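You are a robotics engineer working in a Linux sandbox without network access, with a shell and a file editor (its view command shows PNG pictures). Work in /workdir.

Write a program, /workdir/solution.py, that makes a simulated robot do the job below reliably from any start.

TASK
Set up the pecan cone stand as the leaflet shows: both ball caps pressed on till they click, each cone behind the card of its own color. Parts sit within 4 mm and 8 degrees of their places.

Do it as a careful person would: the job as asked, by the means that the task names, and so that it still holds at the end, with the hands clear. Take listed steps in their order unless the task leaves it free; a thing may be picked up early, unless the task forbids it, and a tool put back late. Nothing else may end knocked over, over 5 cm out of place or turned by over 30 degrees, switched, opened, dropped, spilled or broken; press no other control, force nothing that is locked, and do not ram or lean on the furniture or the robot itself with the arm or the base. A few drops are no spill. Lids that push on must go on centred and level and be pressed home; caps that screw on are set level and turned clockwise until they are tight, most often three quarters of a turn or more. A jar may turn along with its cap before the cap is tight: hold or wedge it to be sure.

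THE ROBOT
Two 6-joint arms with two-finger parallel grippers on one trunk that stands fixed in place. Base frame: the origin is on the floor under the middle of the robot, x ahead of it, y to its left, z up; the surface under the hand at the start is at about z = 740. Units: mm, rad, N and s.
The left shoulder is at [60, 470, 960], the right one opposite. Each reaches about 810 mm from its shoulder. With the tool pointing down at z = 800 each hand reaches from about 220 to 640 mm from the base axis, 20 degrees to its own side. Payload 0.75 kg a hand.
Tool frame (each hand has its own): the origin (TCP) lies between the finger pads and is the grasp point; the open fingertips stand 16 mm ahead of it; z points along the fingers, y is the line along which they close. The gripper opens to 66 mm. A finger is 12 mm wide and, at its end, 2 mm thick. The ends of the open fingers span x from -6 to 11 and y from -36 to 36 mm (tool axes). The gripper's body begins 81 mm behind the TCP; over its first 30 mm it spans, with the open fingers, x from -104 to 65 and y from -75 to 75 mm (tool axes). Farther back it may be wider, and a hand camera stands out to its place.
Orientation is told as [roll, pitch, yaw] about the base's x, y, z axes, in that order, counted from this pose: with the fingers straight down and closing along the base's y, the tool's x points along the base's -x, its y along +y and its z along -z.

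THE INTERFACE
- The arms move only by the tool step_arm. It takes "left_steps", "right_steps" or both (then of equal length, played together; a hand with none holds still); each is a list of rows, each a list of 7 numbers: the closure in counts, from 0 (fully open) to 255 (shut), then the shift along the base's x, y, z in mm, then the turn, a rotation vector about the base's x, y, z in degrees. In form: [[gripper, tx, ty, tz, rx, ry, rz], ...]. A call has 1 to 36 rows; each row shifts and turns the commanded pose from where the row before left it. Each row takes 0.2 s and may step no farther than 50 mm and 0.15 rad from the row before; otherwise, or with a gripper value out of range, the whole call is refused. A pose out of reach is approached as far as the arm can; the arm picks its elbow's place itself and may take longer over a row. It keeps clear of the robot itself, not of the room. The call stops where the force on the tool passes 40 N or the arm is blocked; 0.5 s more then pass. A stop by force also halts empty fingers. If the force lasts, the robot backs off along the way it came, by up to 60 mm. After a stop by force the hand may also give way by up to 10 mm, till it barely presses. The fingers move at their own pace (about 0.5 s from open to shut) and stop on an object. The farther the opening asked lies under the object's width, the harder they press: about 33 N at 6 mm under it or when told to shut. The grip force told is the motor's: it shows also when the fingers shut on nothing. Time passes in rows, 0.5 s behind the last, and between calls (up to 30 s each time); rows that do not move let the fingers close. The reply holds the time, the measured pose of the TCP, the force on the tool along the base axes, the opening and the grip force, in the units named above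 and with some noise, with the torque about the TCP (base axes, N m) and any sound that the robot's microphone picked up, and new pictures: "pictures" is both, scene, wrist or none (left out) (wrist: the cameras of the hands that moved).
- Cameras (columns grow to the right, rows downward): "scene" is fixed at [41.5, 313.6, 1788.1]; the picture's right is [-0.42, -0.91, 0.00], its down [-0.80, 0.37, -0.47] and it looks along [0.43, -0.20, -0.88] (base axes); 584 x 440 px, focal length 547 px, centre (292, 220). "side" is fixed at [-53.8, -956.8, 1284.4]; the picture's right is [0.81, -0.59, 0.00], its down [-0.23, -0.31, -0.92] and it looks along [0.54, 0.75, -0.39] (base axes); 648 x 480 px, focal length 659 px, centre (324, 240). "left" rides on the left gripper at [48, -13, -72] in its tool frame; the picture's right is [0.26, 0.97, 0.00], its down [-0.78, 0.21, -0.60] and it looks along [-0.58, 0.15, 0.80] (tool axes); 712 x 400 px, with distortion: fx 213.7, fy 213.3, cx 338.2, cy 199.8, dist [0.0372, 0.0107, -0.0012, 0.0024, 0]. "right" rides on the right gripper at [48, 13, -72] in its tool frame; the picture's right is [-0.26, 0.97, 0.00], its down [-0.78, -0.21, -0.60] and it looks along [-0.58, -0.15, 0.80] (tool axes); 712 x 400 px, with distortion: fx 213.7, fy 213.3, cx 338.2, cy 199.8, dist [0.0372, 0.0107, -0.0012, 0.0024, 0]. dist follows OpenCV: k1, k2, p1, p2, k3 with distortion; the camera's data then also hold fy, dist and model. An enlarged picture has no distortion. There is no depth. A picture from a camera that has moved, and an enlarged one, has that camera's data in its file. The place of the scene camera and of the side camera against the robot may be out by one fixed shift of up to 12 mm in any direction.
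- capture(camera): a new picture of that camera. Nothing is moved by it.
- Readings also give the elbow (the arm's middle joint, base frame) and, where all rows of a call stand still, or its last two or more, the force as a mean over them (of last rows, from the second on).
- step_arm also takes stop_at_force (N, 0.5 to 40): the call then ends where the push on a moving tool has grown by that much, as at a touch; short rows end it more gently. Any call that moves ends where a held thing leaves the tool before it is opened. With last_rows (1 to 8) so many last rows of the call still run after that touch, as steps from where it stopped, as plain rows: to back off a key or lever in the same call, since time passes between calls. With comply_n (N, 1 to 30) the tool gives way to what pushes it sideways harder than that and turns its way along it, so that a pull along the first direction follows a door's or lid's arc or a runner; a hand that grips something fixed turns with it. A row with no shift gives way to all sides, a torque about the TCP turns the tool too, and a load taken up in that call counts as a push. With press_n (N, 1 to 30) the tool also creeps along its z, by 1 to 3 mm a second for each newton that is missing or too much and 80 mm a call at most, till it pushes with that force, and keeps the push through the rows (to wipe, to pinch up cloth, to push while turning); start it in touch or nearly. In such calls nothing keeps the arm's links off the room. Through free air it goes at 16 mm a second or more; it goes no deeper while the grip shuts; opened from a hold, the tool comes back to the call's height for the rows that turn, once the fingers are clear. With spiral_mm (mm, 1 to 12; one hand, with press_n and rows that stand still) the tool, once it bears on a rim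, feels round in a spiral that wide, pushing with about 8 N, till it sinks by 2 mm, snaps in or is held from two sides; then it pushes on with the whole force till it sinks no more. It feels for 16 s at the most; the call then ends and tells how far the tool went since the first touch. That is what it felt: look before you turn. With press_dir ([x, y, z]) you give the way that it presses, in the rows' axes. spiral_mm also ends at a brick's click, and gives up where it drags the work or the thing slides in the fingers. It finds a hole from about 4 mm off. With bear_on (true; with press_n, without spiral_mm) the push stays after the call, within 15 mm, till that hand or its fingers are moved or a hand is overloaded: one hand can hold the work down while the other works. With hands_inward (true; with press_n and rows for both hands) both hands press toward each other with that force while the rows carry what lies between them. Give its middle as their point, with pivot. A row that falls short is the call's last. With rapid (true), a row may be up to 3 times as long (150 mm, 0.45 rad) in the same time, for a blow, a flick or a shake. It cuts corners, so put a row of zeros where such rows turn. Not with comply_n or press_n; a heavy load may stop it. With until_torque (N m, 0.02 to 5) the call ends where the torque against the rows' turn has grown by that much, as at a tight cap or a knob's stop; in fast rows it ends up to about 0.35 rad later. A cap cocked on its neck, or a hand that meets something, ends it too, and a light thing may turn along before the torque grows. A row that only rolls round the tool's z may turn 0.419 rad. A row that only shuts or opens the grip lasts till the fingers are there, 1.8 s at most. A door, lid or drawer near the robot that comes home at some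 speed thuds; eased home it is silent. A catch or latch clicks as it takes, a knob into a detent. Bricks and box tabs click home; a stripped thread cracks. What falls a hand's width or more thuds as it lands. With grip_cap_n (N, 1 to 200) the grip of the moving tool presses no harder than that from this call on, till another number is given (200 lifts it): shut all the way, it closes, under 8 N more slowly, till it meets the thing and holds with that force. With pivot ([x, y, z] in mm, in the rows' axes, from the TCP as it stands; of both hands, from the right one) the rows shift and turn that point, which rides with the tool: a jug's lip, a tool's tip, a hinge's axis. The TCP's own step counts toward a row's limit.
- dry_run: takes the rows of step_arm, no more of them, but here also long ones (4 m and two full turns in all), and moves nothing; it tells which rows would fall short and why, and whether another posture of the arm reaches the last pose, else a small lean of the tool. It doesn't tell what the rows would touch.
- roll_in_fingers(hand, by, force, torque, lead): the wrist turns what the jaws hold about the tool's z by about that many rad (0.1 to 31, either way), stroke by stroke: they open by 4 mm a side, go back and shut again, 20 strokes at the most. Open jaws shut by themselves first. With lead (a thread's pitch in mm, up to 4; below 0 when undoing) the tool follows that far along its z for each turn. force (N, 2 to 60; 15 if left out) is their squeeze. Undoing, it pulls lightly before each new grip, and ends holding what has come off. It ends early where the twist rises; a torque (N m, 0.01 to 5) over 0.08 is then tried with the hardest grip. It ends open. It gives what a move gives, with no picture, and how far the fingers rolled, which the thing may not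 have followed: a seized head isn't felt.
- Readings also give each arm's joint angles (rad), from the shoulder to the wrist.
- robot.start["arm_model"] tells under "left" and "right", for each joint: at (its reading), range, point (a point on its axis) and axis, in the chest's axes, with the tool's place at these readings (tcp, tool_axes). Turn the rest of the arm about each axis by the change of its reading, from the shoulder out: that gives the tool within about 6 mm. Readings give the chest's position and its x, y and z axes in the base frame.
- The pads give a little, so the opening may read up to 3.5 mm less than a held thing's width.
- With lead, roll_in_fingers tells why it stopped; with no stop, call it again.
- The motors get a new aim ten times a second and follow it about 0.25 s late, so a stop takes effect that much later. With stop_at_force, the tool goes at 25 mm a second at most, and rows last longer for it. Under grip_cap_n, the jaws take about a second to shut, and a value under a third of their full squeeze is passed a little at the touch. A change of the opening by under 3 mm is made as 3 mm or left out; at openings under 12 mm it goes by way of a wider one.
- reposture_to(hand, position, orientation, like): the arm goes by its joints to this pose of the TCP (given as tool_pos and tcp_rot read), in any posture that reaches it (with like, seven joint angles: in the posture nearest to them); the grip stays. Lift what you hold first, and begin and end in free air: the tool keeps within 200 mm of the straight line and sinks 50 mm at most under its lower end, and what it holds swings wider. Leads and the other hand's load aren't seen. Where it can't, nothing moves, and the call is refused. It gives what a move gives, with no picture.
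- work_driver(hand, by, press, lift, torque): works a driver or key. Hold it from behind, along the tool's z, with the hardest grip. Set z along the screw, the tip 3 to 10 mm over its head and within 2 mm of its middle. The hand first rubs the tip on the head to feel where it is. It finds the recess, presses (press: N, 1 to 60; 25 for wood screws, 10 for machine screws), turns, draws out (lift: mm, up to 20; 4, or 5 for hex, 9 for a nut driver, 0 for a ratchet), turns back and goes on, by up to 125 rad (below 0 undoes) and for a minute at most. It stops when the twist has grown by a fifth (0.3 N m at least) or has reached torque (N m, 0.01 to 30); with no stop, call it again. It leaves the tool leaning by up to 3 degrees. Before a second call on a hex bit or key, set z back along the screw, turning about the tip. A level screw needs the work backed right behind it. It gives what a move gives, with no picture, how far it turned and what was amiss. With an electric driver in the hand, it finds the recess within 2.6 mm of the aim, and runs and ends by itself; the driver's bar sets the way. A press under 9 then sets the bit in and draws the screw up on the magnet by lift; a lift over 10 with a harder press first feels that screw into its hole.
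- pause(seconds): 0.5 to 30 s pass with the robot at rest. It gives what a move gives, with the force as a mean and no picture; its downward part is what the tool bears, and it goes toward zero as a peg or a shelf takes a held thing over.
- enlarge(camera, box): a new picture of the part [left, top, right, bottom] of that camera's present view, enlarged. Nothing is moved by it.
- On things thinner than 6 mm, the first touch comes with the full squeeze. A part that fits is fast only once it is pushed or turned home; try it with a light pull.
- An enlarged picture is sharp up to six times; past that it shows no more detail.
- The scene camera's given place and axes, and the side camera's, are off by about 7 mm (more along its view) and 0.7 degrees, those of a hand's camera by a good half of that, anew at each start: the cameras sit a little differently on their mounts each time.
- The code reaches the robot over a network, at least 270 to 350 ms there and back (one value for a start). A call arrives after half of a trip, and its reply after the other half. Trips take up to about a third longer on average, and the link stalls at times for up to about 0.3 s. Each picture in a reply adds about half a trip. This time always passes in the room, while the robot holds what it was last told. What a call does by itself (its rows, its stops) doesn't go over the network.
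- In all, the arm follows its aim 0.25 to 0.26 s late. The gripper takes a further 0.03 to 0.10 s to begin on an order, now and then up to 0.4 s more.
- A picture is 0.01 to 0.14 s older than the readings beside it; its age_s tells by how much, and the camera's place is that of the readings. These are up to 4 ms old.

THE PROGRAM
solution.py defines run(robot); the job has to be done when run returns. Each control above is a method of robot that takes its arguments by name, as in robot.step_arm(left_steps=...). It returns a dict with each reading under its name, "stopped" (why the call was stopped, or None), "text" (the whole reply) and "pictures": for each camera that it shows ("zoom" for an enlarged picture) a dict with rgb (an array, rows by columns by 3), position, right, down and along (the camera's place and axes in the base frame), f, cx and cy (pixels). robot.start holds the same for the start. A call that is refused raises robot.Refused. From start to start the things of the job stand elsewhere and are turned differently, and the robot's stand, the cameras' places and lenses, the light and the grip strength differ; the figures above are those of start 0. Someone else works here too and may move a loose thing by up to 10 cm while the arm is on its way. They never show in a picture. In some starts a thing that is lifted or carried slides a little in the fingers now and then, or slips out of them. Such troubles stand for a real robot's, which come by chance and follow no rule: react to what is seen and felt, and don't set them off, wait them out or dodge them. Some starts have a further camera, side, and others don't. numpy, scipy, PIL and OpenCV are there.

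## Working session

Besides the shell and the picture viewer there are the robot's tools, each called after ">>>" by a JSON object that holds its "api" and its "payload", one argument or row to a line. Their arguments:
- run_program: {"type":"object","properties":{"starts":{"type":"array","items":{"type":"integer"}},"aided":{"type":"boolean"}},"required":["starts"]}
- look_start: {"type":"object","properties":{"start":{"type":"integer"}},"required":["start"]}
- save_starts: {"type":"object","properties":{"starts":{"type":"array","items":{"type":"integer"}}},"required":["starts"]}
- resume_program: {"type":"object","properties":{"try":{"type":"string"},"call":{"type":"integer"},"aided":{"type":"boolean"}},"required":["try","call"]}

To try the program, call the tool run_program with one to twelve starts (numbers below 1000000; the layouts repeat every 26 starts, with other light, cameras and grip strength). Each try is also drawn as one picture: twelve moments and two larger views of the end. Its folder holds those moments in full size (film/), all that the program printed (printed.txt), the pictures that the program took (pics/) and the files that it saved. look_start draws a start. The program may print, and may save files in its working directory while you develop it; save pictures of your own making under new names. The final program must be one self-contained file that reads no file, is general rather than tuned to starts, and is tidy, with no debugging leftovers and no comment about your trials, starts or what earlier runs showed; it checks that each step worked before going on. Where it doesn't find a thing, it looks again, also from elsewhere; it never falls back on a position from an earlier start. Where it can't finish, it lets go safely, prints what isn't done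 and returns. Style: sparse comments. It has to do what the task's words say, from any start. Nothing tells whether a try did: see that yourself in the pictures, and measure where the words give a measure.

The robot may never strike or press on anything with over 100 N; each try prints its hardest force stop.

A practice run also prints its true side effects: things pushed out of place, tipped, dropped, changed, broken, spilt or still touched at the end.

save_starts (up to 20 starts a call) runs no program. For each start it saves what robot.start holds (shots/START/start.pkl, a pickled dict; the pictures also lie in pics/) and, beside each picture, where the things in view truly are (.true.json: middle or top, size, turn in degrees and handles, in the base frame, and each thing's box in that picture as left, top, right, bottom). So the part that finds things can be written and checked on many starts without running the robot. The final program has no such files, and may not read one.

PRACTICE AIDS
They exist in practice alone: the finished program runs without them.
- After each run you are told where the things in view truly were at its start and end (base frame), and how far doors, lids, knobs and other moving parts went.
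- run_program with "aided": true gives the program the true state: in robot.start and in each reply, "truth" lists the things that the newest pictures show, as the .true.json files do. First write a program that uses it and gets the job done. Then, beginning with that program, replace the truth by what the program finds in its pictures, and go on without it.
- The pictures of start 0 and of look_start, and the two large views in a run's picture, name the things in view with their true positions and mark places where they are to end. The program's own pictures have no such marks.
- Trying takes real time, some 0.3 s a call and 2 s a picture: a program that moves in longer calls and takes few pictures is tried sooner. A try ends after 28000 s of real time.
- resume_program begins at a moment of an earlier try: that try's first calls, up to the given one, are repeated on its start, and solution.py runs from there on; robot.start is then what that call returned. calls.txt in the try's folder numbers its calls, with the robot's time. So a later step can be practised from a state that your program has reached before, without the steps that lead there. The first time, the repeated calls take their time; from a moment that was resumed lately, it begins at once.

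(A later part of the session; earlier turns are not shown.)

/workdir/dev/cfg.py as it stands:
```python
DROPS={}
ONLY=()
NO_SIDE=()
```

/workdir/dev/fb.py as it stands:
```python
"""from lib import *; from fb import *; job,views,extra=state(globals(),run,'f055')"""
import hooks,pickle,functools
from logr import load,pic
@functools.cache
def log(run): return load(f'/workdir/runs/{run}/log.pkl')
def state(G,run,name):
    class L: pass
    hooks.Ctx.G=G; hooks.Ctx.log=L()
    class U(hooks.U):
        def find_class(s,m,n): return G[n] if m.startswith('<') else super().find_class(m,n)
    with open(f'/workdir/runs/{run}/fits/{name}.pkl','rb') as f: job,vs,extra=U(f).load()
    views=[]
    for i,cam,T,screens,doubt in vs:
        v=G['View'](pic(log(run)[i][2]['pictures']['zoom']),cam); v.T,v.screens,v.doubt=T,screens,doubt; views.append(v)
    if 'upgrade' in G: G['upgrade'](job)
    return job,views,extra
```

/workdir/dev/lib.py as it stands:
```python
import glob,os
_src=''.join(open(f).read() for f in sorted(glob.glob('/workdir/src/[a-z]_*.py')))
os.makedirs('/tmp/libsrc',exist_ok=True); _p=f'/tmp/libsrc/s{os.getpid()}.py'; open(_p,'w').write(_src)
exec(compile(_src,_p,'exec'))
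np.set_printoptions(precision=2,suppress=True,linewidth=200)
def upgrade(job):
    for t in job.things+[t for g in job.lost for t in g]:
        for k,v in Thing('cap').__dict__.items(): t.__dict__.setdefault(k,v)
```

```bash
cd /workdir && ls && ls runs | tail -20 && wc -l src/*.py && cat dev/mk.py
```

```text
dev
lay.py
mont.py
pics
runs
shots
solution.py
src
start0
040_start158
040_start159
040_start164
040_start166
041_start10408
041_start13010
041_start15612
041_start20814
041_start26016
041_start31218
041_start41619
041_start5201
041_start52020
041_start6294
041_start7804
041_start9106
042_start10408
042_start26016
042_start31218
042_start9106
   110 src/a_geom.py
   167 src/b_shape.py
   145 src/c_parts.py
   593 src/d_vision.py
   285 src/e_arm.py
   237 src/f_sight.py
   250 src/g_motion.py
   315 src/h_plan.py
   261 src/i_skill.py
   458 src/j_job.py
  2821 total
"""mk.py [test file] : builds solution.py from src (+ a development tail)"""
import glob,sys
src=''.join(open(f).read() for f in sorted(glob.glob('/workdir/src/[a-z]_*.py')))
if len(sys.argv)>1: src+='\n\nimport sys; sys.path.insert(0,"/workdir/dev")\n'+open(sys.argv[1]).read()
compile(src,'solution.py','exec'); open('/workdir/solution.py','w').write(src); print(len(src.splitlines()),'lines')
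```

```bash
cd /workdir && export OMP_NUM_THREADS=1 PYTHONPATH=$PYTHONPATH:/workdir/dev && grep -n '.\{121,\}' src/*.py; timeout 500 python3 dev/dry.py 3 2>&1 | tail -8; python3 dev/mk.py; diff <(cat /tmp/solution_041.py) solution.py
```

```text
3 ok 44s calls 395 rows 3563 pics 305
   L:shelf10 lay(271,352,0) L:shelf10 lay(282,352,10) L:base30w10.4 slid(522,54,-109) L:base15w10.4 slid(387,24,-19) R:board30 >30 R:board10 >10 L:shelf10 >10 L:shelf10 >10 R:cap0 >0 R:cap20 >20 L:cone29 >50 L:cone29 >50 L:cone29 >50 R:post30 >30 R:post40 >40 R:sign30 hand >30 L:cone1 >80 L:cone9 >70 L:cone9 >70 R:card20 >24 R:card10 >16 R:card20 >24
2821 lines
843,844c843,844
<     if root.fallen:
<         search([Trace(view, group, others) for view in views], freedoms[0], 450)
---
>     if root.fallen or root.kind == "sign":
>         search([Trace(view, group, others) for view in views], freedoms[0], 450 if root.fallen else 150)
1305,1306c1305,1306
< KIT = (("base", None, 1), ("shelf", None, 2), ("sign", "dark", 1), ("cone", "red", 2), ("cone", "green", 2),
<        ("cone", "blue", 2), ("cap", "red", 2), ("leaflet", "white", 1))
---
> KIT = (("base", None, 1), ("shelf", None, 2), ("cone", "red", 2), ("cone", "green", 2), ("cone", "blue", 2),
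>        ("cap", "red", 2), ("sign", "dark", 1), ("leaflet", "white", 1))
1707c1707
<             if max(quality([trace], thing) * (len(trace) > 10) for trace in traces) < 0.6 or support(traces) < 0.4:
---
>             if quality(traces, thing) < (0.4 if thing.kind == "leaflet" else 0.67):
1710c1710,1711
<         self.look_about([view for view in views if view.camera in self.fixed])
---
>         if self.wanted():
>             self.look_about([view for camera in self.fixed for view in self.overview(camera)])
1712a1714,1716
>     def wanted(self):
>         return [group[0] for group in self.lost if group[0].kind != "leaflet"]
> 
1714,1715c1718,1719
<         """Searches the table for lost parts with the hands' cameras, first where such a part last was."""
<         wanted = lambda: [group[0] for group in self.lost if group[0].kind != "leaflet"]
---
>         """Seeks lost parts in the fixed cameras' views, then with the hands' cameras, first where they last were."""
>         self.gather(views)
1717c1721
<         spots += [np.r_[thing.middle[:2], TABLE] for thing in wanted() if thing.fallen]
---
>         spots += [np.r_[thing.middle[:2], TABLE] for thing in self.wanted() if thing.fallen]
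1719,1720c1723,1724
<         while wanted() and spots:
<             spot = spots.pop(np.argmin([norm(spot - wanted()[0].middle) for spot in spots]))
---
>         while self.wanted() and spots:
>             spot = spots.pop(np.argmin([norm(spot - self.wanted()[0].middle) for spot in spots]))
2292d2295
<         self.gather(views)
2295d2297
<             self.gather(views)
```

>>> {"api": "run_program", "payload": {
  "starts": [54600,57203,59805,62407,65009,67611,70213,72815,75417,78021,80623,83225]
}}

```text
start 54600: the program ran to its end; ended at 1890 s after 877 calls; force stops 0; side effects: none; picture: runs/043_start54600/film.png
truly, at the start (base frame, mm): stand base middle [592.0, 71.0, 748.0], turned -85.0 degrees; end board middle [510.0, -123.0, 812.0], turned -86.0 degrees; cone shelf middle [355.0, 70.0, 745.0], turned -90.0 degrees; sign post middle [558.0, -220.0, 788.0], turned -86.0 degrees; end board middle [513.0, -172.0, 812.0], turned -86.0 degrees; cone shelf middle [441.0, 55.0, 745.0], turned -92.0 degrees; sign post middle [474.0, -225.0, 788.0], turned -86.0 degrees; sign board middle [516.0, -409.0, 762.0], turned -164.0 degrees; red pecan cone middle [455.0, 255.0, 753.0], turned -90.0 degrees; red pecan cone middle [615.0, 331.0, 753.0], turned -90.0 degrees; red flavor card middle [524.0, -286.0, 766.0], turned -86.0 degrees; green pecan cone middle [455.0, 331.0, 753.0], turned -90.0 degrees; green pecan cone middle [615.0, 407.0, 753.0], turned -90.0 degrees; green flavor card middle [572.0, -283.0, 766.0], turned -86.0 degrees; blue pecan cone middle [455.0, 407.0, 753.0], turned -90.0 degrees; blue pecan cone middle [615.0, 255.0, 753.0], turned -90.0 degrees
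truly, at the end (base frame, mm): stand base middle [430.0, 29.0, 748.0], turned -3.0 degrees; end board middle [543.0, 37.0, 812.0], turned -3.0 degrees; cone shelf middle [433.0, 78.0, 861.0], turned -3.0 degrees; sign post middle [545.0, 73.0, 908.0], turned -18.0 degrees; end board middle [319.0, 49.0, 812.0], turned -3.0 degrees; cone shelf middle [428.0, 7.0, 833.0], turned -3.0 degrees; sign post middle [321.0, 85.0, 908.0], turned -108.0 degrees; sign board middle [432.0, 78.0, 959.0], turned 177.0 degrees; red pecan cone middle [366.0, 82.0, 854.0], turned -110.0 degrees; red pecan cone middle [360.0, 11.0, 825.0], turned -48.0 degrees; red flavor card middle [359.0, -38.0, 766.0], turned -3.0 degrees; green pecan cone middle [433.0, 79.0, 854.0], turned -68.0 degrees; green pecan cone middle [428.0, 7.0, 826.0], turned -66.0 degrees; green flavor card middle [427.0, -42.0, 766.0], turned -3.0 degrees; blue pecan cone middle [501.0, 75.0, 854.0], turned -74.0 degrees; blue pecan cone middle [496.0, 3.0, 826.0], turned -77.0 degrees
the stand is set up

start 57203: the program ran to its end; ended at 1926 s after 875 calls; force stops 0; side effects: none; picture: runs/043_start57203/film.png
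truly, at the start (base frame, mm): stand base middle [582.0, -6.0, 748.0], turned -179.0 degrees; end board middle [470.0, -158.0, 812.0], turned -95.0 degrees; cone shelf middle [309.0, 26.0, 745.0], turned -85.0 degrees; sign post middle [502.0, -262.0, 788.0], turned -95.0 degrees; end board middle [465.0, -208.0, 812.0], turned -95.0 degrees; cone shelf middle [397.0, 28.0, 745.0], turned -88.0 degrees; sign post middle [419.0, -254.0, 788.0], turned -95.0 degrees; sign board middle [698.0, -206.0, 762.0], turned -168.0 degrees; red pecan cone middle [405.0, 255.0, 753.0], turned -90.0 degrees; red pecan cone middle [565.0, 331.0, 753.0], turned -90.0 degrees; red flavor card middle [459.0, -322.0, 766.0], turned -95.0 degrees; green pecan cone middle [405.0, 331.0, 753.0], turned -90.0 degrees; green pecan cone middle [565.0, 407.0, 753.0], turned -90.0 degrees; green flavor card middle [506.0, -327.0, 766.0], turned -95.0 degrees; blue pecan cone middle [405.0, 407.0, 753.0], turned -90.0 degrees; blue pecan cone middle [565.0, 255.0, 753.0], turned -90.0 degrees
truly, at the end (base frame, mm): stand base middle [404.0, 39.0, 748.0], turned -29.0 degrees; end board middle [508.0, -4.0, 812.0], turned -30.0 degrees; cone shelf middle [429.0, 84.0, 861.0], turned -29.0 degrees; sign post middle [526.0, 27.0, 908.0], turned -150.0 degrees; end board middle [314.0, 107.0, 812.0], turned -30.0 degrees; cone shelf middle [393.0, 21.0, 833.0], turned -30.0 degrees; sign post middle [331.0, 139.0, 908.0], turned -89.0 degrees; sign board middle [428.0, 83.0, 959.0], turned -30.0 degrees; red pecan cone middle [369.0, 117.0, 854.0], turned -100.0 degrees; red pecan cone middle [334.0, 55.0, 826.0], turned -103.0 degrees; red flavor card middle [309.0, 9.0, 766.0], turned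 -29.0 degrees; green pecan cone middle [428.0, 84.0, 853.0], turned -74.0 degrees; green pecan cone middle [393.0, 21.0, 825.0], turned -75.0 degrees; green flavor card middle [370.0, -23.0, 766.0], turned -29.0 degrees; blue pecan cone middle [488.0, 50.0, 854.0], turned 175.0 degrees; blue pecan cone middle [452.0, -12.0, 826.0], turned -93.0 degrees
no part can be got to the place of the blue card; looking again
the stand is set up

start 59805: the program ran to its end; ended at 1750 s after 820 calls; force stops 0; side effects: none; picture: runs/043_start59805/film.png
truly, at the start (base frame, mm): stand base middle [545.0, 52.0, 748.0], turned 82.0 degrees; end board middle [504.0, -163.0, 812.0], turned -100.0 degrees; cone shelf middle [304.0, 50.0, 745.0], turned -93.0 degrees; sign post middle [529.0, -268.0, 788.0], turned -100.0 degrees; end board middle [496.0, -212.0, 812.0], turned -100.0 degrees; cone shelf middle [393.0, 65.0, 745.0], turned -88.0 degrees; sign post middle [446.0, -255.0, 788.0], turned -100.0 degrees; sign board middle [667.0, -295.0, 762.0], turned -83.0 degrees; red pecan cone middle [405.0, 255.0, 753.0], turned -90.0 degrees; red pecan cone middle [565.0, 331.0, 753.0], turned -90.0 degrees; red flavor card middle [481.0, -325.0, 766.0], turned -100.0 degrees; green pecan cone middle [405.0, 331.0, 753.0], turned -90.0 degrees; green pecan cone middle [565.0, 407.0, 753.0], turned -90.0 degrees; green flavor card middle [528.0, -333.0, 766.0], turned -100.0 degrees; blue pecan cone middle [405.0, 407.0, 753.0], turned -90.0 degrees; blue pecan cone middle [565.0, 255.0, 753.0], turned -90.0 degrees
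truly, at the end (base frame, mm): stand base middle [382.0, 9.0, 748.0], turned -7.0 degrees; end board middle [495.0, 10.0, 812.0], turned -7.0 degrees; cone shelf middle [388.0, 59.0, 861.0], turned -7.0 degrees; sign post middle [500.0, 46.0, 908.0], turned -126.0 degrees; end board middle [273.0, 37.0, 812.0], turned -7.0 degrees; cone shelf middle [379.0, -12.0, 833.0], turned -7.0 degrees; sign post middle [278.0, 73.0, 908.0], turned 178.0 degrees; sign board middle [388.0, 59.0, 959.0], turned -7.0 degrees; red pecan cone middle [320.0, 67.0, 853.0], turned -52.0 degrees; red pecan cone middle [311.0, -3.0, 826.0], turned -77.0 degrees; red flavor card middle [306.0, -56.0, 766.0], turned -7.0 degrees; green pecan cone middle [388.0, 59.0, 853.0], turned -52.0 degrees; green pecan cone middle [378.0, -12.0, 826.0], turned -73.0 degrees; green flavor card middle [374.0, -64.0, 766.0], turned -7.0 degrees; blue pecan cone middle [455.0, 51.0, 854.0], turned -76.0 degrees; blue pecan cone middle [446.0, -21.0, 826.0], turned -79.0 degrees
the stand is set up

start 62407: the program ran to its end; ended at 2176 s after 972 calls; force stops 0; side effects: none; picture: runs/043_start62407/film.png
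truly, at the start (base frame, mm): stand base middle [581.0, 83.0, 748.0], turned 87.0 degrees; end board middle [455.0, -154.0, 812.0], turned -78.0 degrees; cone shelf middle [298.0, 25.0, 745.0], turned -95.0 degrees; sign post middle [517.0, -243.0, 788.0], turned -78.0 degrees; end board middle [465.0, -203.0, 812.0], turned -78.0 degrees; cone shelf middle [429.0, 32.0, 745.0], turned -89.0 degrees; sign post middle [435.0, -261.0, 788.0], turned -78.0 degrees; sign board middle [650.0, -251.0, 762.0], turned -87.0 degrees; red pecan cone middle [405.0, 255.0, 753.0], turned -90.0 degrees; red pecan cone middle [565.0, 331.0, 753.0], turned -90.0 degrees; red flavor card middle [494.0, -313.0, 766.0], turned -78.0 degrees; green pecan cone middle [405.0, 331.0, 753.0], turned -90.0 degrees; green pecan cone middle [565.0, 407.0, 753.0], turned -90.0 degrees; green flavor card middle [541.0, -303.0, 766.0], turned -78.0 degrees; blue pecan cone middle [405.0, 407.0, 753.0], turned -90.0 degrees; blue pecan cone middle [565.0, 255.0, 753.0], turned -90.0 degrees
truly, at the end (base frame, mm): stand base middle [394.0, 32.0, 748.0], turned -10.0 degrees; end board middle [507.0, 26.0, 812.0], turned -10.0 degrees; cone shelf middle [403.0, 80.0, 861.0], turned -10.0 degrees; sign post middle [513.0, 61.0, 908.0], turned -145.0 degrees; end board middle [286.0, 66.0, 812.0], turned -10.0 degrees; cone shelf middle [390.0, 11.0, 833.0], turned 170.0 degrees; sign post middle [293.0, 101.0, 908.0], turned -115.0 degrees; sign board middle [402.0, 81.0, 959.0], turned -10.0 degrees; red pecan cone middle [336.0, 92.0, 853.0], turned -55.0 degrees; red pecan cone middle [323.0, 23.0, 826.0], turned -82.0 degrees; red flavor card middle [314.0, -28.0, 766.0], turned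 -10.0 degrees; green pecan cone middle [403.0, 80.0, 854.0], turned -81.0 degrees; green pecan cone middle [390.0, 11.0, 825.0], turned -100.0 degrees; green flavor card middle [381.0, -40.0, 766.0], turned -10.0 degrees; blue pecan cone middle [470.0, 69.0, 854.0], turned -80.0 degrees; blue pecan cone middle [457.0, -1.0, 826.0], turned -74.0 degrees
the shelf slipped out of the left hand; looking again
the fingers missed the cap; looking again
the green cone slipped out of the left hand; looking again
the stand is set up

start 65009: the program ran to its end; ended at 1758 s after 837 calls; force stops 0; side effects: none; picture: runs/043_start65009/film.png
truly, at the start (base frame, mm): stand base middle [570.0, 30.0, 748.0], turned -83.0 degrees; end board middle [475.0, -148.0, 812.0], turned -90.0 degrees; cone shelf middle [306.0, 66.0, 745.0], turned -89.0 degrees; sign post middle [517.0, -248.0, 788.0], turned -90.0 degrees; end board middle [475.0, -198.0, 812.0], turned -90.0 degrees; cone shelf middle [400.0, 75.0, 745.0], turned -98.0 degrees; sign post middle [433.0, -248.0, 788.0], turned -90.0 degrees; sign board middle [754.0, -256.0, 762.0], turned 133.0 degrees; red pecan cone middle [405.0, 255.0, 753.0], turned -90.0 degrees; red pecan cone middle [565.0, 331.0, 753.0], turned -90.0 degrees; red flavor card middle [479.0, -312.0, 766.0], turned -90.0 degrees; green pecan cone middle [405.0, 331.0, 753.0], turned -90.0 degrees; green pecan cone middle [565.0, 407.0, 753.0], turned -90.0 degrees; green flavor card middle [527.0, -312.0, 766.0], turned -90.0 degrees; blue pecan cone middle [405.0, 407.0, 753.0], turned -90.0 degrees; blue pecan cone middle [565.0, 255.0, 753.0], turned -90.0 degrees
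truly, at the end (base frame, mm): stand base middle [401.0, 29.0, 748.0], turned -8.0 degrees; end board middle [514.0, 27.0, 812.0], turned -8.0 degrees; cone shelf middle [409.0, 78.0, 861.0], turned 172.0 degrees; sign post middle [520.0, 63.0, 908.0], turned -142.0 degrees; end board middle [292.0, 59.0, 812.0], turned -9.0 degrees; cone shelf middle [398.0, 8.0, 833.0], turned -8.0 degrees; sign post middle [298.0, 95.0, 908.0], turned -114.0 degrees; sign board middle [409.0, 78.0, 959.0], turned -8.0 degrees; red pecan cone middle [341.0, 88.0, 853.0], turned -53.0 degrees; red pecan cone middle [331.0, 18.0, 826.0], turned -80.0 degrees; red flavor card middle [323.0, -34.0, 766.0], turned -8.0 degrees; green pecan cone middle [409.0, 78.0, 854.0], turned -78.0 degrees; green pecan cone middle [398.0, 8.0, 826.0], turned -72.0 degrees; green flavor card middle [391.0, -42.0, 766.0], turned -8.0 degrees; blue pecan cone middle [476.0, 69.0, 853.0], turned -77.0 degrees; blue pecan cone middle [465.0, -2.0, 826.0], turned -74.0 degrees
the base isn't where it was; looking again
the stand is set up

start 67611: the program ran to its end; ended at 1860 s after 814 calls; force stops 0; side effects: none; picture: runs/043_start67611/film.png
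truly, at the start (base frame, mm): stand base middle [577.0, 20.0, 748.0], turned 172.0 degrees; end board middle [475.0, -148.0, 812.0], turned -90.0 degrees; cone shelf middle [292.0, 34.0, 745.0], turned -87.0 degrees; sign post middle [517.0, -248.0, 788.0], turned -90.0 degrees; end board middle [475.0, -198.0, 812.0], turned -90.0 degrees; cone shelf middle [381.0, 56.0, 745.0], turned -85.0 degrees; sign post middle [433.0, -248.0, 788.0], turned -90.0 degrees; sign board middle [664.0, -236.0, 762.0], turned 118.0 degrees; red pecan cone middle [405.0, 255.0, 753.0], turned -90.0 degrees; red pecan cone middle [565.0, 331.0, 753.0], turned -90.0 degrees; red flavor card middle [479.0, -312.0, 766.0], turned -90.0 degrees; green pecan cone middle [405.0, 331.0, 753.0], turned -90.0 degrees; green pecan cone middle [565.0, 407.0, 753.0], turned -90.0 degrees; green flavor card middle [527.0, -312.0, 766.0], turned -90.0 degrees; blue pecan cone middle [405.0, 407.0, 753.0], turned -90.0 degrees; blue pecan cone middle [565.0, 255.0, 753.0], turned -90.0 degrees
truly, at the end (base frame, mm): stand base middle [400.0, 39.0, 748.0], turned -31.0 degrees; end board middle [504.0, -7.0, 812.0], turned -31.0 degrees; cone shelf middle [389.0, 21.0, 833.0], turned -31.0 degrees; sign post middle [523.0, 24.0, 908.0], turned -150.0 degrees; end board middle [312.0, 109.0, 812.0], turned -31.0 degrees; cone shelf middle [427.0, 81.0, 861.0], turned -31.0 degrees; sign post middle [330.0, 139.0, 908.0], turned -91.0 degrees; sign board middle [425.0, 82.0, 959.0], turned -31.0 degrees; red pecan cone middle [368.0, 116.0, 854.0], turned -92.0 degrees; red pecan cone middle [330.0, 56.0, 826.0], turned -102.0 degrees; red flavor card middle [304.0, 10.0, 766.0], turned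 -31.0 degrees; green pecan cone middle [427.0, 81.0, 853.0], turned -98.0 degrees; green pecan cone middle [389.0, 21.0, 825.0], turned -76.0 degrees; green flavor card middle [362.0, -25.0, 766.0], turned -31.0 degrees; blue pecan cone middle [485.0, 47.0, 854.0], turned 175.0 degrees; blue pecan cone middle [447.0, -14.0, 826.0], turned -94.0 degrees
the stand is set up

start 70213: the program ran to its end; ended at 1749 s after 806 calls; force stops 0; side effects: none; picture: runs/043_start70213/film.png
truly, at the start (base frame, mm): stand base middle [576.0, 28.0, 748.0], turned -90.0 degrees; end board middle [476.0, -148.0, 812.0], turned -88.0 degrees; cone shelf middle [302.0, 38.0, 745.0], turned -90.0 degrees; sign post middle [521.0, -247.0, 788.0], turned -88.0 degrees; end board middle [477.0, -198.0, 812.0], turned -88.0 degrees; cone shelf middle [422.0, 51.0, 745.0], turned -94.0 degrees; sign post middle [437.0, -249.0, 788.0], turned -88.0 degrees; sign board middle [640.0, -262.0, 762.0], turned -111.0 degrees; red pecan cone middle [405.0, 255.0, 753.0], turned -90.0 degrees; red pecan cone middle [565.0, 331.0, 753.0], turned -90.0 degrees; red flavor card middle [484.0, -312.0, 766.0], turned -88.0 degrees; green pecan cone middle [405.0, 331.0, 753.0], turned -90.0 degrees; green pecan cone middle [565.0, 407.0, 753.0], turned -90.0 degrees; green flavor card middle [532.0, -311.0, 766.0], turned -88.0 degrees; blue pecan cone middle [405.0, 407.0, 753.0], turned -90.0 degrees; blue pecan cone middle [565.0, 255.0, 753.0], turned -90.0 degrees
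truly, at the end (base frame, mm): stand base middle [399.0, 25.0, 748.0], turned -21.0 degrees; end board middle [509.0, -1.0, 812.0], turned -21.0 degrees; cone shelf middle [417.0, 71.0, 861.0], turned -21.0 degrees; sign post middle [522.0, 32.0, 908.0], turned -140.0 degrees; end board middle [299.0, 78.0, 812.0], turned -21.0 degrees; cone shelf middle [391.0, 6.0, 833.0], turned -21.0 degrees; sign post middle [312.0, 112.0, 908.0], turned -141.0 degrees; sign board middle [417.0, 71.0, 959.0], turned -21.0 degrees; red pecan cone middle [354.0, 95.0, 853.0], turned -66.0 degrees; red pecan cone middle [327.0, 30.0, 826.0], turned -93.0 degrees; red flavor card middle [310.0, -18.0, 766.0], turned -21.0 degrees; green pecan cone middle [417.0, 71.0, 854.0], turned -91.0 degrees; green pecan cone middle [390.0, 5.0, 826.0], turned -84.0 degrees; green flavor card middle [374.0, -42.0, 766.0], turned -21.0 degrees; blue pecan cone middle [481.0, 47.0, 854.0], turned -90.0 degrees; blue pecan cone middle [454.0, -18.0, 826.0], turned -82.0 degrees
the stand is set up

start 72815: the program ran to its end; ended at 1823 s after 850 calls; force stops 0; side effects: none; picture: runs/043_start72815/film.png
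truly, at the start (base frame, mm): stand base middle [552.0, 61.0, 748.0], turned 94.0 degrees; end board middle [467.0, -171.0, 812.0], turned -93.0 degrees; cone shelf middle [295.0, 24.0, 745.0], turned -85.0 degrees; sign post middle [505.0, -272.0, 788.0], turned -93.0 degrees; end board middle [465.0, -221.0, 812.0], turned -93.0 degrees; cone shelf middle [402.0, 51.0, 745.0], turned -97.0 degrees; sign post middle [421.0, -268.0, 788.0], turned -93.0 degrees; sign board middle [665.0, -213.0, 762.0], turned -42.0 degrees; red pecan cone middle [405.0, 255.0, 753.0], turned -90.0 degrees; red pecan cone middle [565.0, 331.0, 753.0], turned -90.0 degrees; red flavor card middle [464.0, -335.0, 766.0], turned -93.0 degrees; green pecan cone middle [405.0, 331.0, 753.0], turned -90.0 degrees; green pecan cone middle [565.0, 407.0, 753.0], turned -90.0 degrees; green flavor card middle [511.0, -337.0, 766.0], turned -93.0 degrees; blue pecan cone middle [405.0, 407.0, 753.0], turned -90.0 degrees; blue pecan cone middle [565.0, 255.0, 753.0], turned -90.0 degrees
truly, at the end (base frame, mm): stand base middle [388.0, 14.0, 748.0], turned -6.0 degrees; end board middle [501.0, 16.0, 812.0], turned -6.0 degrees; cone shelf middle [394.0, 63.0, 861.0], turned -6.0 degrees; sign post middle [505.0, 51.0, 908.0], turned -127.0 degrees; end board middle [278.0, 40.0, 812.0], turned -6.0 degrees; cone shelf middle [385.0, -7.0, 833.0], turned -6.0 degrees; sign post middle [282.0, 75.0, 908.0], turned -117.0 degrees; sign board middle [393.0, 62.0, 959.0], turned 174.0 degrees; red pecan cone middle [326.0, 70.0, 854.0], turned -117.0 degrees; red pecan cone middle [317.0, 0.0, 826.0], turned -69.0 degrees; red flavor card middle [313.0, -53.0, 766.0], turned -6.0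 degrees; green pecan cone middle [394.0, 63.0, 853.0], turned -74.0 degrees; green pecan cone middle [385.0, -8.0, 826.0], turned -70.0 degrees; green flavor card middle [381.0, -58.0, 766.0], turned -6.0 degrees; blue pecan cone middle [461.0, 55.0, 853.0], turned -74.0 degrees; blue pecan cone middle [453.0, -15.0, 826.0], turned -76.0 degrees
the shelf slipped out of the left hand; looking again
the stand is set up

start 75417: the program ran to its end; ended at 2067 s after 929 calls; force stops 0; side effects: none; picture: runs/043_start75417/film.png
truly, at the start (base frame, mm): stand base middle [587.0, 69.0, 748.0], turned -89.0 degrees; end board middle [510.0, -127.0, 812.0], turned -93.0 degrees; cone shelf middle [355.0, 57.0, 745.0], turned -82.0 degrees; sign post middle [548.0, -229.0, 788.0], turned -93.0 degrees; end board middle [508.0, -177.0, 812.0], turned -93.0 degrees; cone shelf middle [447.0, 60.0, 745.0], turned -89.0 degrees; sign post middle [464.0, -225.0, 788.0], turned -93.0 degrees; sign board middle [654.0, -263.0, 762.0], turned -92.0 degrees; red pecan cone middle [455.0, 255.0, 753.0], turned -90.0 degrees; red pecan cone middle [615.0, 331.0, 753.0], turned -90.0 degrees; red flavor card middle [507.0, -291.0, 766.0], turned -93.0 degrees; green pecan cone middle [455.0, 331.0, 753.0], turned -90.0 degrees; green pecan cone middle [615.0, 407.0, 753.0], turned -90.0 degrees; green flavor card middle [555.0, -294.0, 766.0], turned -93.0 degrees; blue pecan cone middle [455.0, 407.0, 753.0], turned -90.0 degrees; blue pecan cone middle [615.0, 255.0, 753.0], turned -90.0 degrees
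truly, at the end (base frame, mm): stand base middle [447.0, 35.0, 748.0], turned -7.0 degrees; end board middle [560.0, 36.0, 812.0], turned -7.0 degrees; cone shelf middle [454.0, 84.0, 861.0], turned -7.0 degrees; sign post middle [565.0, 71.0, 908.0], turned 7.0 degrees; end board middle [338.0, 63.0, 812.0], turned -7.0 degrees; cone shelf middle [445.0, 14.0, 833.0], turned 173.0 degrees; sign post middle [343.0, 99.0, 908.0], turned -127.0 degrees; sign board middle [453.0, 84.0, 959.0], turned -7.0 degrees; red pecan cone middle [387.0, 93.0, 854.0], turned -116.0 degrees; red pecan cone middle [377.0, 22.0, 826.0], turned -69.0 degrees; red flavor card middle [371.0, -30.0, 766.0], turned -7.0 degrees; green pecan cone middle [454.0, 85.0, 854.0], turned -73.0 degrees; green pecan cone middle [445.0, 14.0, 826.0], turned -72.0 degrees; green flavor card middle [439.0, -38.0, 766.0], turned -7.0 degrees; blue pecan cone middle [522.0, 76.0, 854.0], turned -78.0 degrees; blue pecan cone middle [512.0, 5.0, 826.0], turned -80.0 degrees
the shelf isn't where it was; looking again
the shelf slipped out of the left hand; looking again
the stand is set up

start 78021: the program ran to its end; ended at 1669 s after 791 calls; force stops 0; side effects: none; picture: runs/043_start78021/film.png
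truly, at the start (base frame, mm): stand base middle [541.0, 6.0, 748.0], turned -98.0 degrees; end board middle [460.0, -178.0, 812.0], turned -88.0 degrees; cone shelf middle [300.0, 69.0, 745.0], turned -86.0 degrees; sign post middle [505.0, -276.0, 788.0], turned -88.0 degrees; end board middle [462.0, -228.0, 812.0], turned -88.0 degrees; cone shelf middle [395.0, 50.0, 745.0], turned -90.0 degrees; sign post middle [421.0, -279.0, 788.0], turned -88.0 degrees; sign board middle [723.0, -189.0, 762.0], turned 6.0 degrees; red pecan cone middle [405.0, 255.0, 753.0], turned -90.0 degrees; red pecan cone middle [565.0, 331.0, 753.0], turned -90.0 degrees; red flavor card middle [469.0, -341.0, 766.0], turned -88.0 degrees; green pecan cone middle [405.0, 331.0, 753.0], turned -90.0 degrees; green pecan cone middle [565.0, 407.0, 753.0], turned -90.0 degrees; green flavor card middle [517.0, -340.0, 766.0], turned -88.0 degrees; blue pecan cone middle [405.0, 407.0, 753.0], turned -90.0 degrees; blue pecan cone middle [565.0, 255.0, 753.0], turned -90.0 degrees
truly, at the end (base frame, mm): stand base middle [410.0, 22.0, 748.0], turned -38.0 degrees; end board middle [507.0, -36.0, 812.0], turned -39.0 degrees; cone shelf middle [442.0, 62.0, 861.0], turned -39.0 degrees; sign post middle [529.0, -8.0, 908.0], turned 179.0 degrees; end board middle [331.0, 103.0, 812.0], turned -39.0 degrees; cone shelf middle [397.0, 6.0, 833.0], turned -38.0 degrees; sign post middle [354.0, 131.0, 908.0], turned -98.0 degrees; sign board middle [441.0, 61.0, 959.0], turned 142.0 degrees; red pecan cone middle [389.0, 104.0, 853.0], turned -174.0 degrees; red pecan cone middle [343.0, 48.0, 826.0], turned -111.0 degrees; red flavor card middle [312.0, 8.0, 766.0], turned -38.0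 degrees; green pecan cone middle [442.0, 62.0, 853.0], turned -61.0 degrees; green pecan cone middle [396.0, 6.0, 825.0], turned -83.0 degrees; green flavor card middle [366.0, -34.0, 766.0], turned -38.0 degrees; blue pecan cone middle [495.0, 20.0, 854.0], turned 166.0 degrees; blue pecan cone middle [450.0, -36.0, 826.0], turned -100.0 degrees
the stand is set up

start 80623: the program ran to its end; ended at 1861 s after 865 calls; force stops 0; side effects: none; picture: runs/043_start80623/film.png
truly, at the start (base frame, mm): stand base middle [523.0, 29.0, 748.0], turned -94.0 degrees; end board middle [431.0, -166.0, 812.0], turned -94.0 degrees; cone shelf middle [240.0, 59.0, 745.0], turned -90.0 degrees; sign post middle [467.0, -269.0, 788.0], turned -94.0 degrees; end board middle [428.0, -216.0, 812.0], turned -94.0 degrees; cone shelf middle [335.0, 58.0, 745.0], turned -86.0 degrees; sign post middle [383.0, -263.0, 788.0], turned -94.0 degrees; sign board middle [647.0, -297.0, 762.0], turned -101.0 degrees; red pecan cone middle [355.0, 255.0, 753.0], turned -90.0 degrees; red pecan cone middle [515.0, 331.0, 753.0], turned -90.0 degrees; red flavor card middle [425.0, -330.0, 766.0], turned -94.0 degrees; green pecan cone middle [355.0, 331.0, 753.0], turned -90.0 degrees; green pecan cone middle [515.0, 407.0, 753.0], turned -90.0 degrees; green flavor card middle [472.0, -333.0, 766.0], turned -94.0 degrees; blue pecan cone middle [355.0, 407.0, 753.0], turned -90.0 degrees; blue pecan cone middle [515.0, 255.0, 753.0], turned -90.0 degrees
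truly, at the end (base frame, mm): stand base middle [370.0, 27.0, 748.0], turned -36.0 degrees; end board middle [470.0, -26.0, 812.0], turned -36.0 degrees; cone shelf middle [358.0, 10.0, 833.0], turned -36.0 degrees; sign post middle [490.0, 3.0, 908.0], turned -110.0 degrees; end board middle [288.0, 104.0, 812.0], turned -36.0 degrees; cone shelf middle [400.0, 67.0, 861.0], turned -35.0 degrees; sign post middle [308.0, 133.0, 908.0], turned -110.0 degrees; sign board middle [400.0, 67.0, 959.0], turned -36.0 degrees; red pecan cone middle [344.0, 107.0, 853.0], turned -80.0 degrees; red pecan cone middle [302.0, 50.0, 825.0], turned -103.0 degrees; red flavor card middle [273.0, 9.0, 766.0], turned -36.0 degrees; green pecan cone middle [400.0, 67.0, 854.0], turned -60.0 degrees; green pecan cone middle [357.0, 10.0, 826.0], turned 53.0 degrees; green flavor card middle [328.0, -31.0, 766.0], turned -36.0 degrees; blue pecan cone middle [455.0, 28.0, 854.0], turned 169.0 degrees; blue pecan cone middle [413.0, -29.0, 826.0], turned -99.0 degrees
the green cone slipped out of the left hand; looking again
the stand is set up

start 83225: the program ran to its end; ended at 1800 s after 823 calls; force stops 0; side effects: none; picture: runs/043_start83225/film.png
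truly, at the start (base frame, mm): stand base middle [555.0, 61.0, 748.0], turned -95.0 degrees; end board middle [580.0, -211.0, 812.0], turned -121.0 degrees; cone shelf middle [318.0, 2.0, 745.0], turned -89.0 degrees; sign post middle [564.0, -319.0, 788.0], turned -121.0 degrees; end board middle [554.0, -254.0, 812.0], turned -121.0 degrees; cone shelf middle [398.0, 70.0, 745.0], turned -91.0 degrees; sign post middle [492.0, -275.0, 788.0], turned -121.0 degrees; sign board middle [694.0, -106.0, 762.0], turned -179.0 degrees; red pecan cone middle [405.0, 255.0, 753.0], turned -90.0 degrees; red pecan cone middle [565.0, 331.0, 753.0], turned -90.0 degrees; red flavor card middle [499.0, -354.0, 766.0], turned -121.0 degrees; green pecan cone middle [405.0, 331.0, 753.0], turned -90.0 degrees; green pecan cone middle [565.0, 407.0, 753.0], turned -90.0 degrees; green flavor card middle [540.0, -379.0, 766.0], turned -121.0 degrees; blue pecan cone middle [405.0, 407.0, 753.0], turned -90.0 degrees; blue pecan cone middle [565.0, 255.0, 753.0], turned -90.0 degrees
truly, at the end (base frame, mm): stand base middle [404.0, 13.0, 748.0], turned -26.0 degrees; end board middle [510.0, -24.0, 812.0], turned -26.0 degrees; cone shelf middle [393.0, -7.0, 833.0], turned -26.0 degrees; sign post middle [526.0, 8.0, 908.0], turned -161.0 degrees; end board middle [309.0, 75.0, 812.0], turned -26.0 degrees; cone shelf middle [426.0, 57.0, 861.0], turned -26.0 degrees; sign post middle [325.0, 107.0, 908.0], turned -147.0 degrees; sign board middle [425.0, 57.0, 959.0], turned -26.0 degrees; red pecan cone middle [365.0, 87.0, 854.0], turned -97.0 degrees; red pecan cone middle [332.0, 23.0, 826.0], turned -96.0 degrees; red flavor card middle [310.0, -23.0, 766.0],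 turned -26.0 degrees; green pecan cone middle [426.0, 57.0, 853.0], turned 176.0 degrees; green pecan cone middle [393.0, -7.0, 826.0], turned -91.0 degrees; green flavor card middle [371.0, -53.0, 766.0], turned -26.0 degrees; blue pecan cone middle [487.0, 27.0, 854.0], turned -96.0 degrees; blue pecan cone middle [454.0, -37.0, 826.0], turned -92.0 degrees
the stand is set up
```

```bash
cd /workdir && cp solution.py /tmp/solution_043.py && rm -rf /tmp/src_043 && cp -r src /tmp/src_043 && export OMP_NUM_THREADS=1 PYTHONPATH=$PYTHONPATH:/workdir/dev && python3 dev/ends.py 043 && cat dev/ends.py | head -40
```

```text
"""ends.py run-prefix : the inspection pictures of the hand's camera"""
import sys,glob,pickle; sys.path.insert(0,'/workdir/dev')
import cv2,numpy as np,re,os
from viz import sheet
ims=[]
for d in sorted(glob.glob(f'/workdir/runs/{sys.argv[1]}_*')):
    fs=sorted(glob.glob(d+'/pics/*.png'),key=lambda f:int(re.match(r'\d+',os.path.basename(f))[0]))
    fs=[f for f in fs[-6:] if cv2.imread(f).shape[1]==712]
    if not fs: continue
    im=cv2.imread(fs[-1])[:,130:580].copy(); cv2.putText(im,d.split('start')[-1],(5,390),0,1,(255,255,255),2); ims.append(im)
rows=[np.hstack([cv2.resize(i,(340,300)) for i in (ims+[0*ims[0]]*3)[k:k+4]]) for k in range(0,len(ims),4)]
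cv2.imwrite('/tmp/ends.png',np.vstack(rows))
```

View /tmp/ends.png

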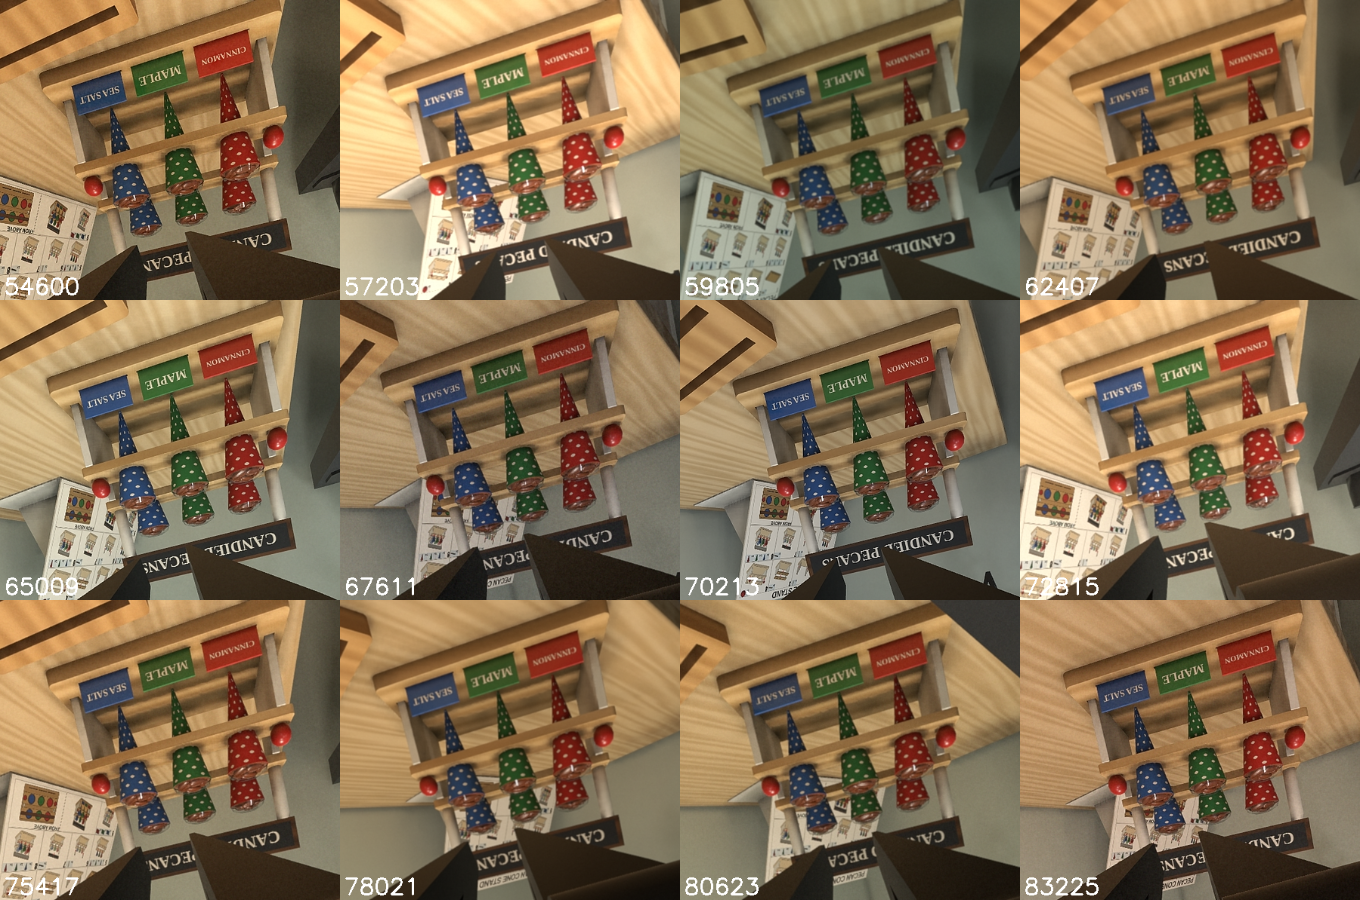

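```bash
cd /workdir && ls runs/043_start54600 && cat runs/043_start54600/printed.txt | head -20; grep -c -i click runs/043_*/calls.txt; grep -i -m3 click runs/043_start54600/calls.txt; head -5 runs/043_start54600/calls.txt; grep -n -i 'click' solution.py
```

```text
calls.txt
film
film.png
pics
printed.txt
solution.py
the stand is set up
runs/043_start54600/calls.txt:0
runs/043_start57203/calls.txt:0
runs/043_start59805/calls.txt:0
runs/043_start62407/calls.txt:0
runs/043_start65009/calls.txt:0
runs/043_start67611/calls.txt:0
runs/043_start70213/calls.txt:0
runs/043_start72815/calls.txt:0
runs/043_start75417/calls.txt:0
runs/043_start78021/calls.txt:0
runs/043_start80623/calls.txt:0
runs/043_start83225/calls.txt:0
1 1.2 s reposture_to
2 5.7 s step_arm
3 6.7 s reposture_to
4 7.7 s reposture_to
5 12.2 s step_arm
393:        # its place in the rack, whether it has clicked onto a peg, and the tones in which it has shown
1204:        self.snapped |= bool(re.search("heard:.*(snap|click)", reply["text"]))
2679:        """Looks at a part left at its place, and presses a cap that hasn't clicked; tells whether it sits well."""
2820:    undone += [f"the click of the {p.name}" for p in job.places if p.kind == "cap" and p.thing and not p.thing.fast]
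```

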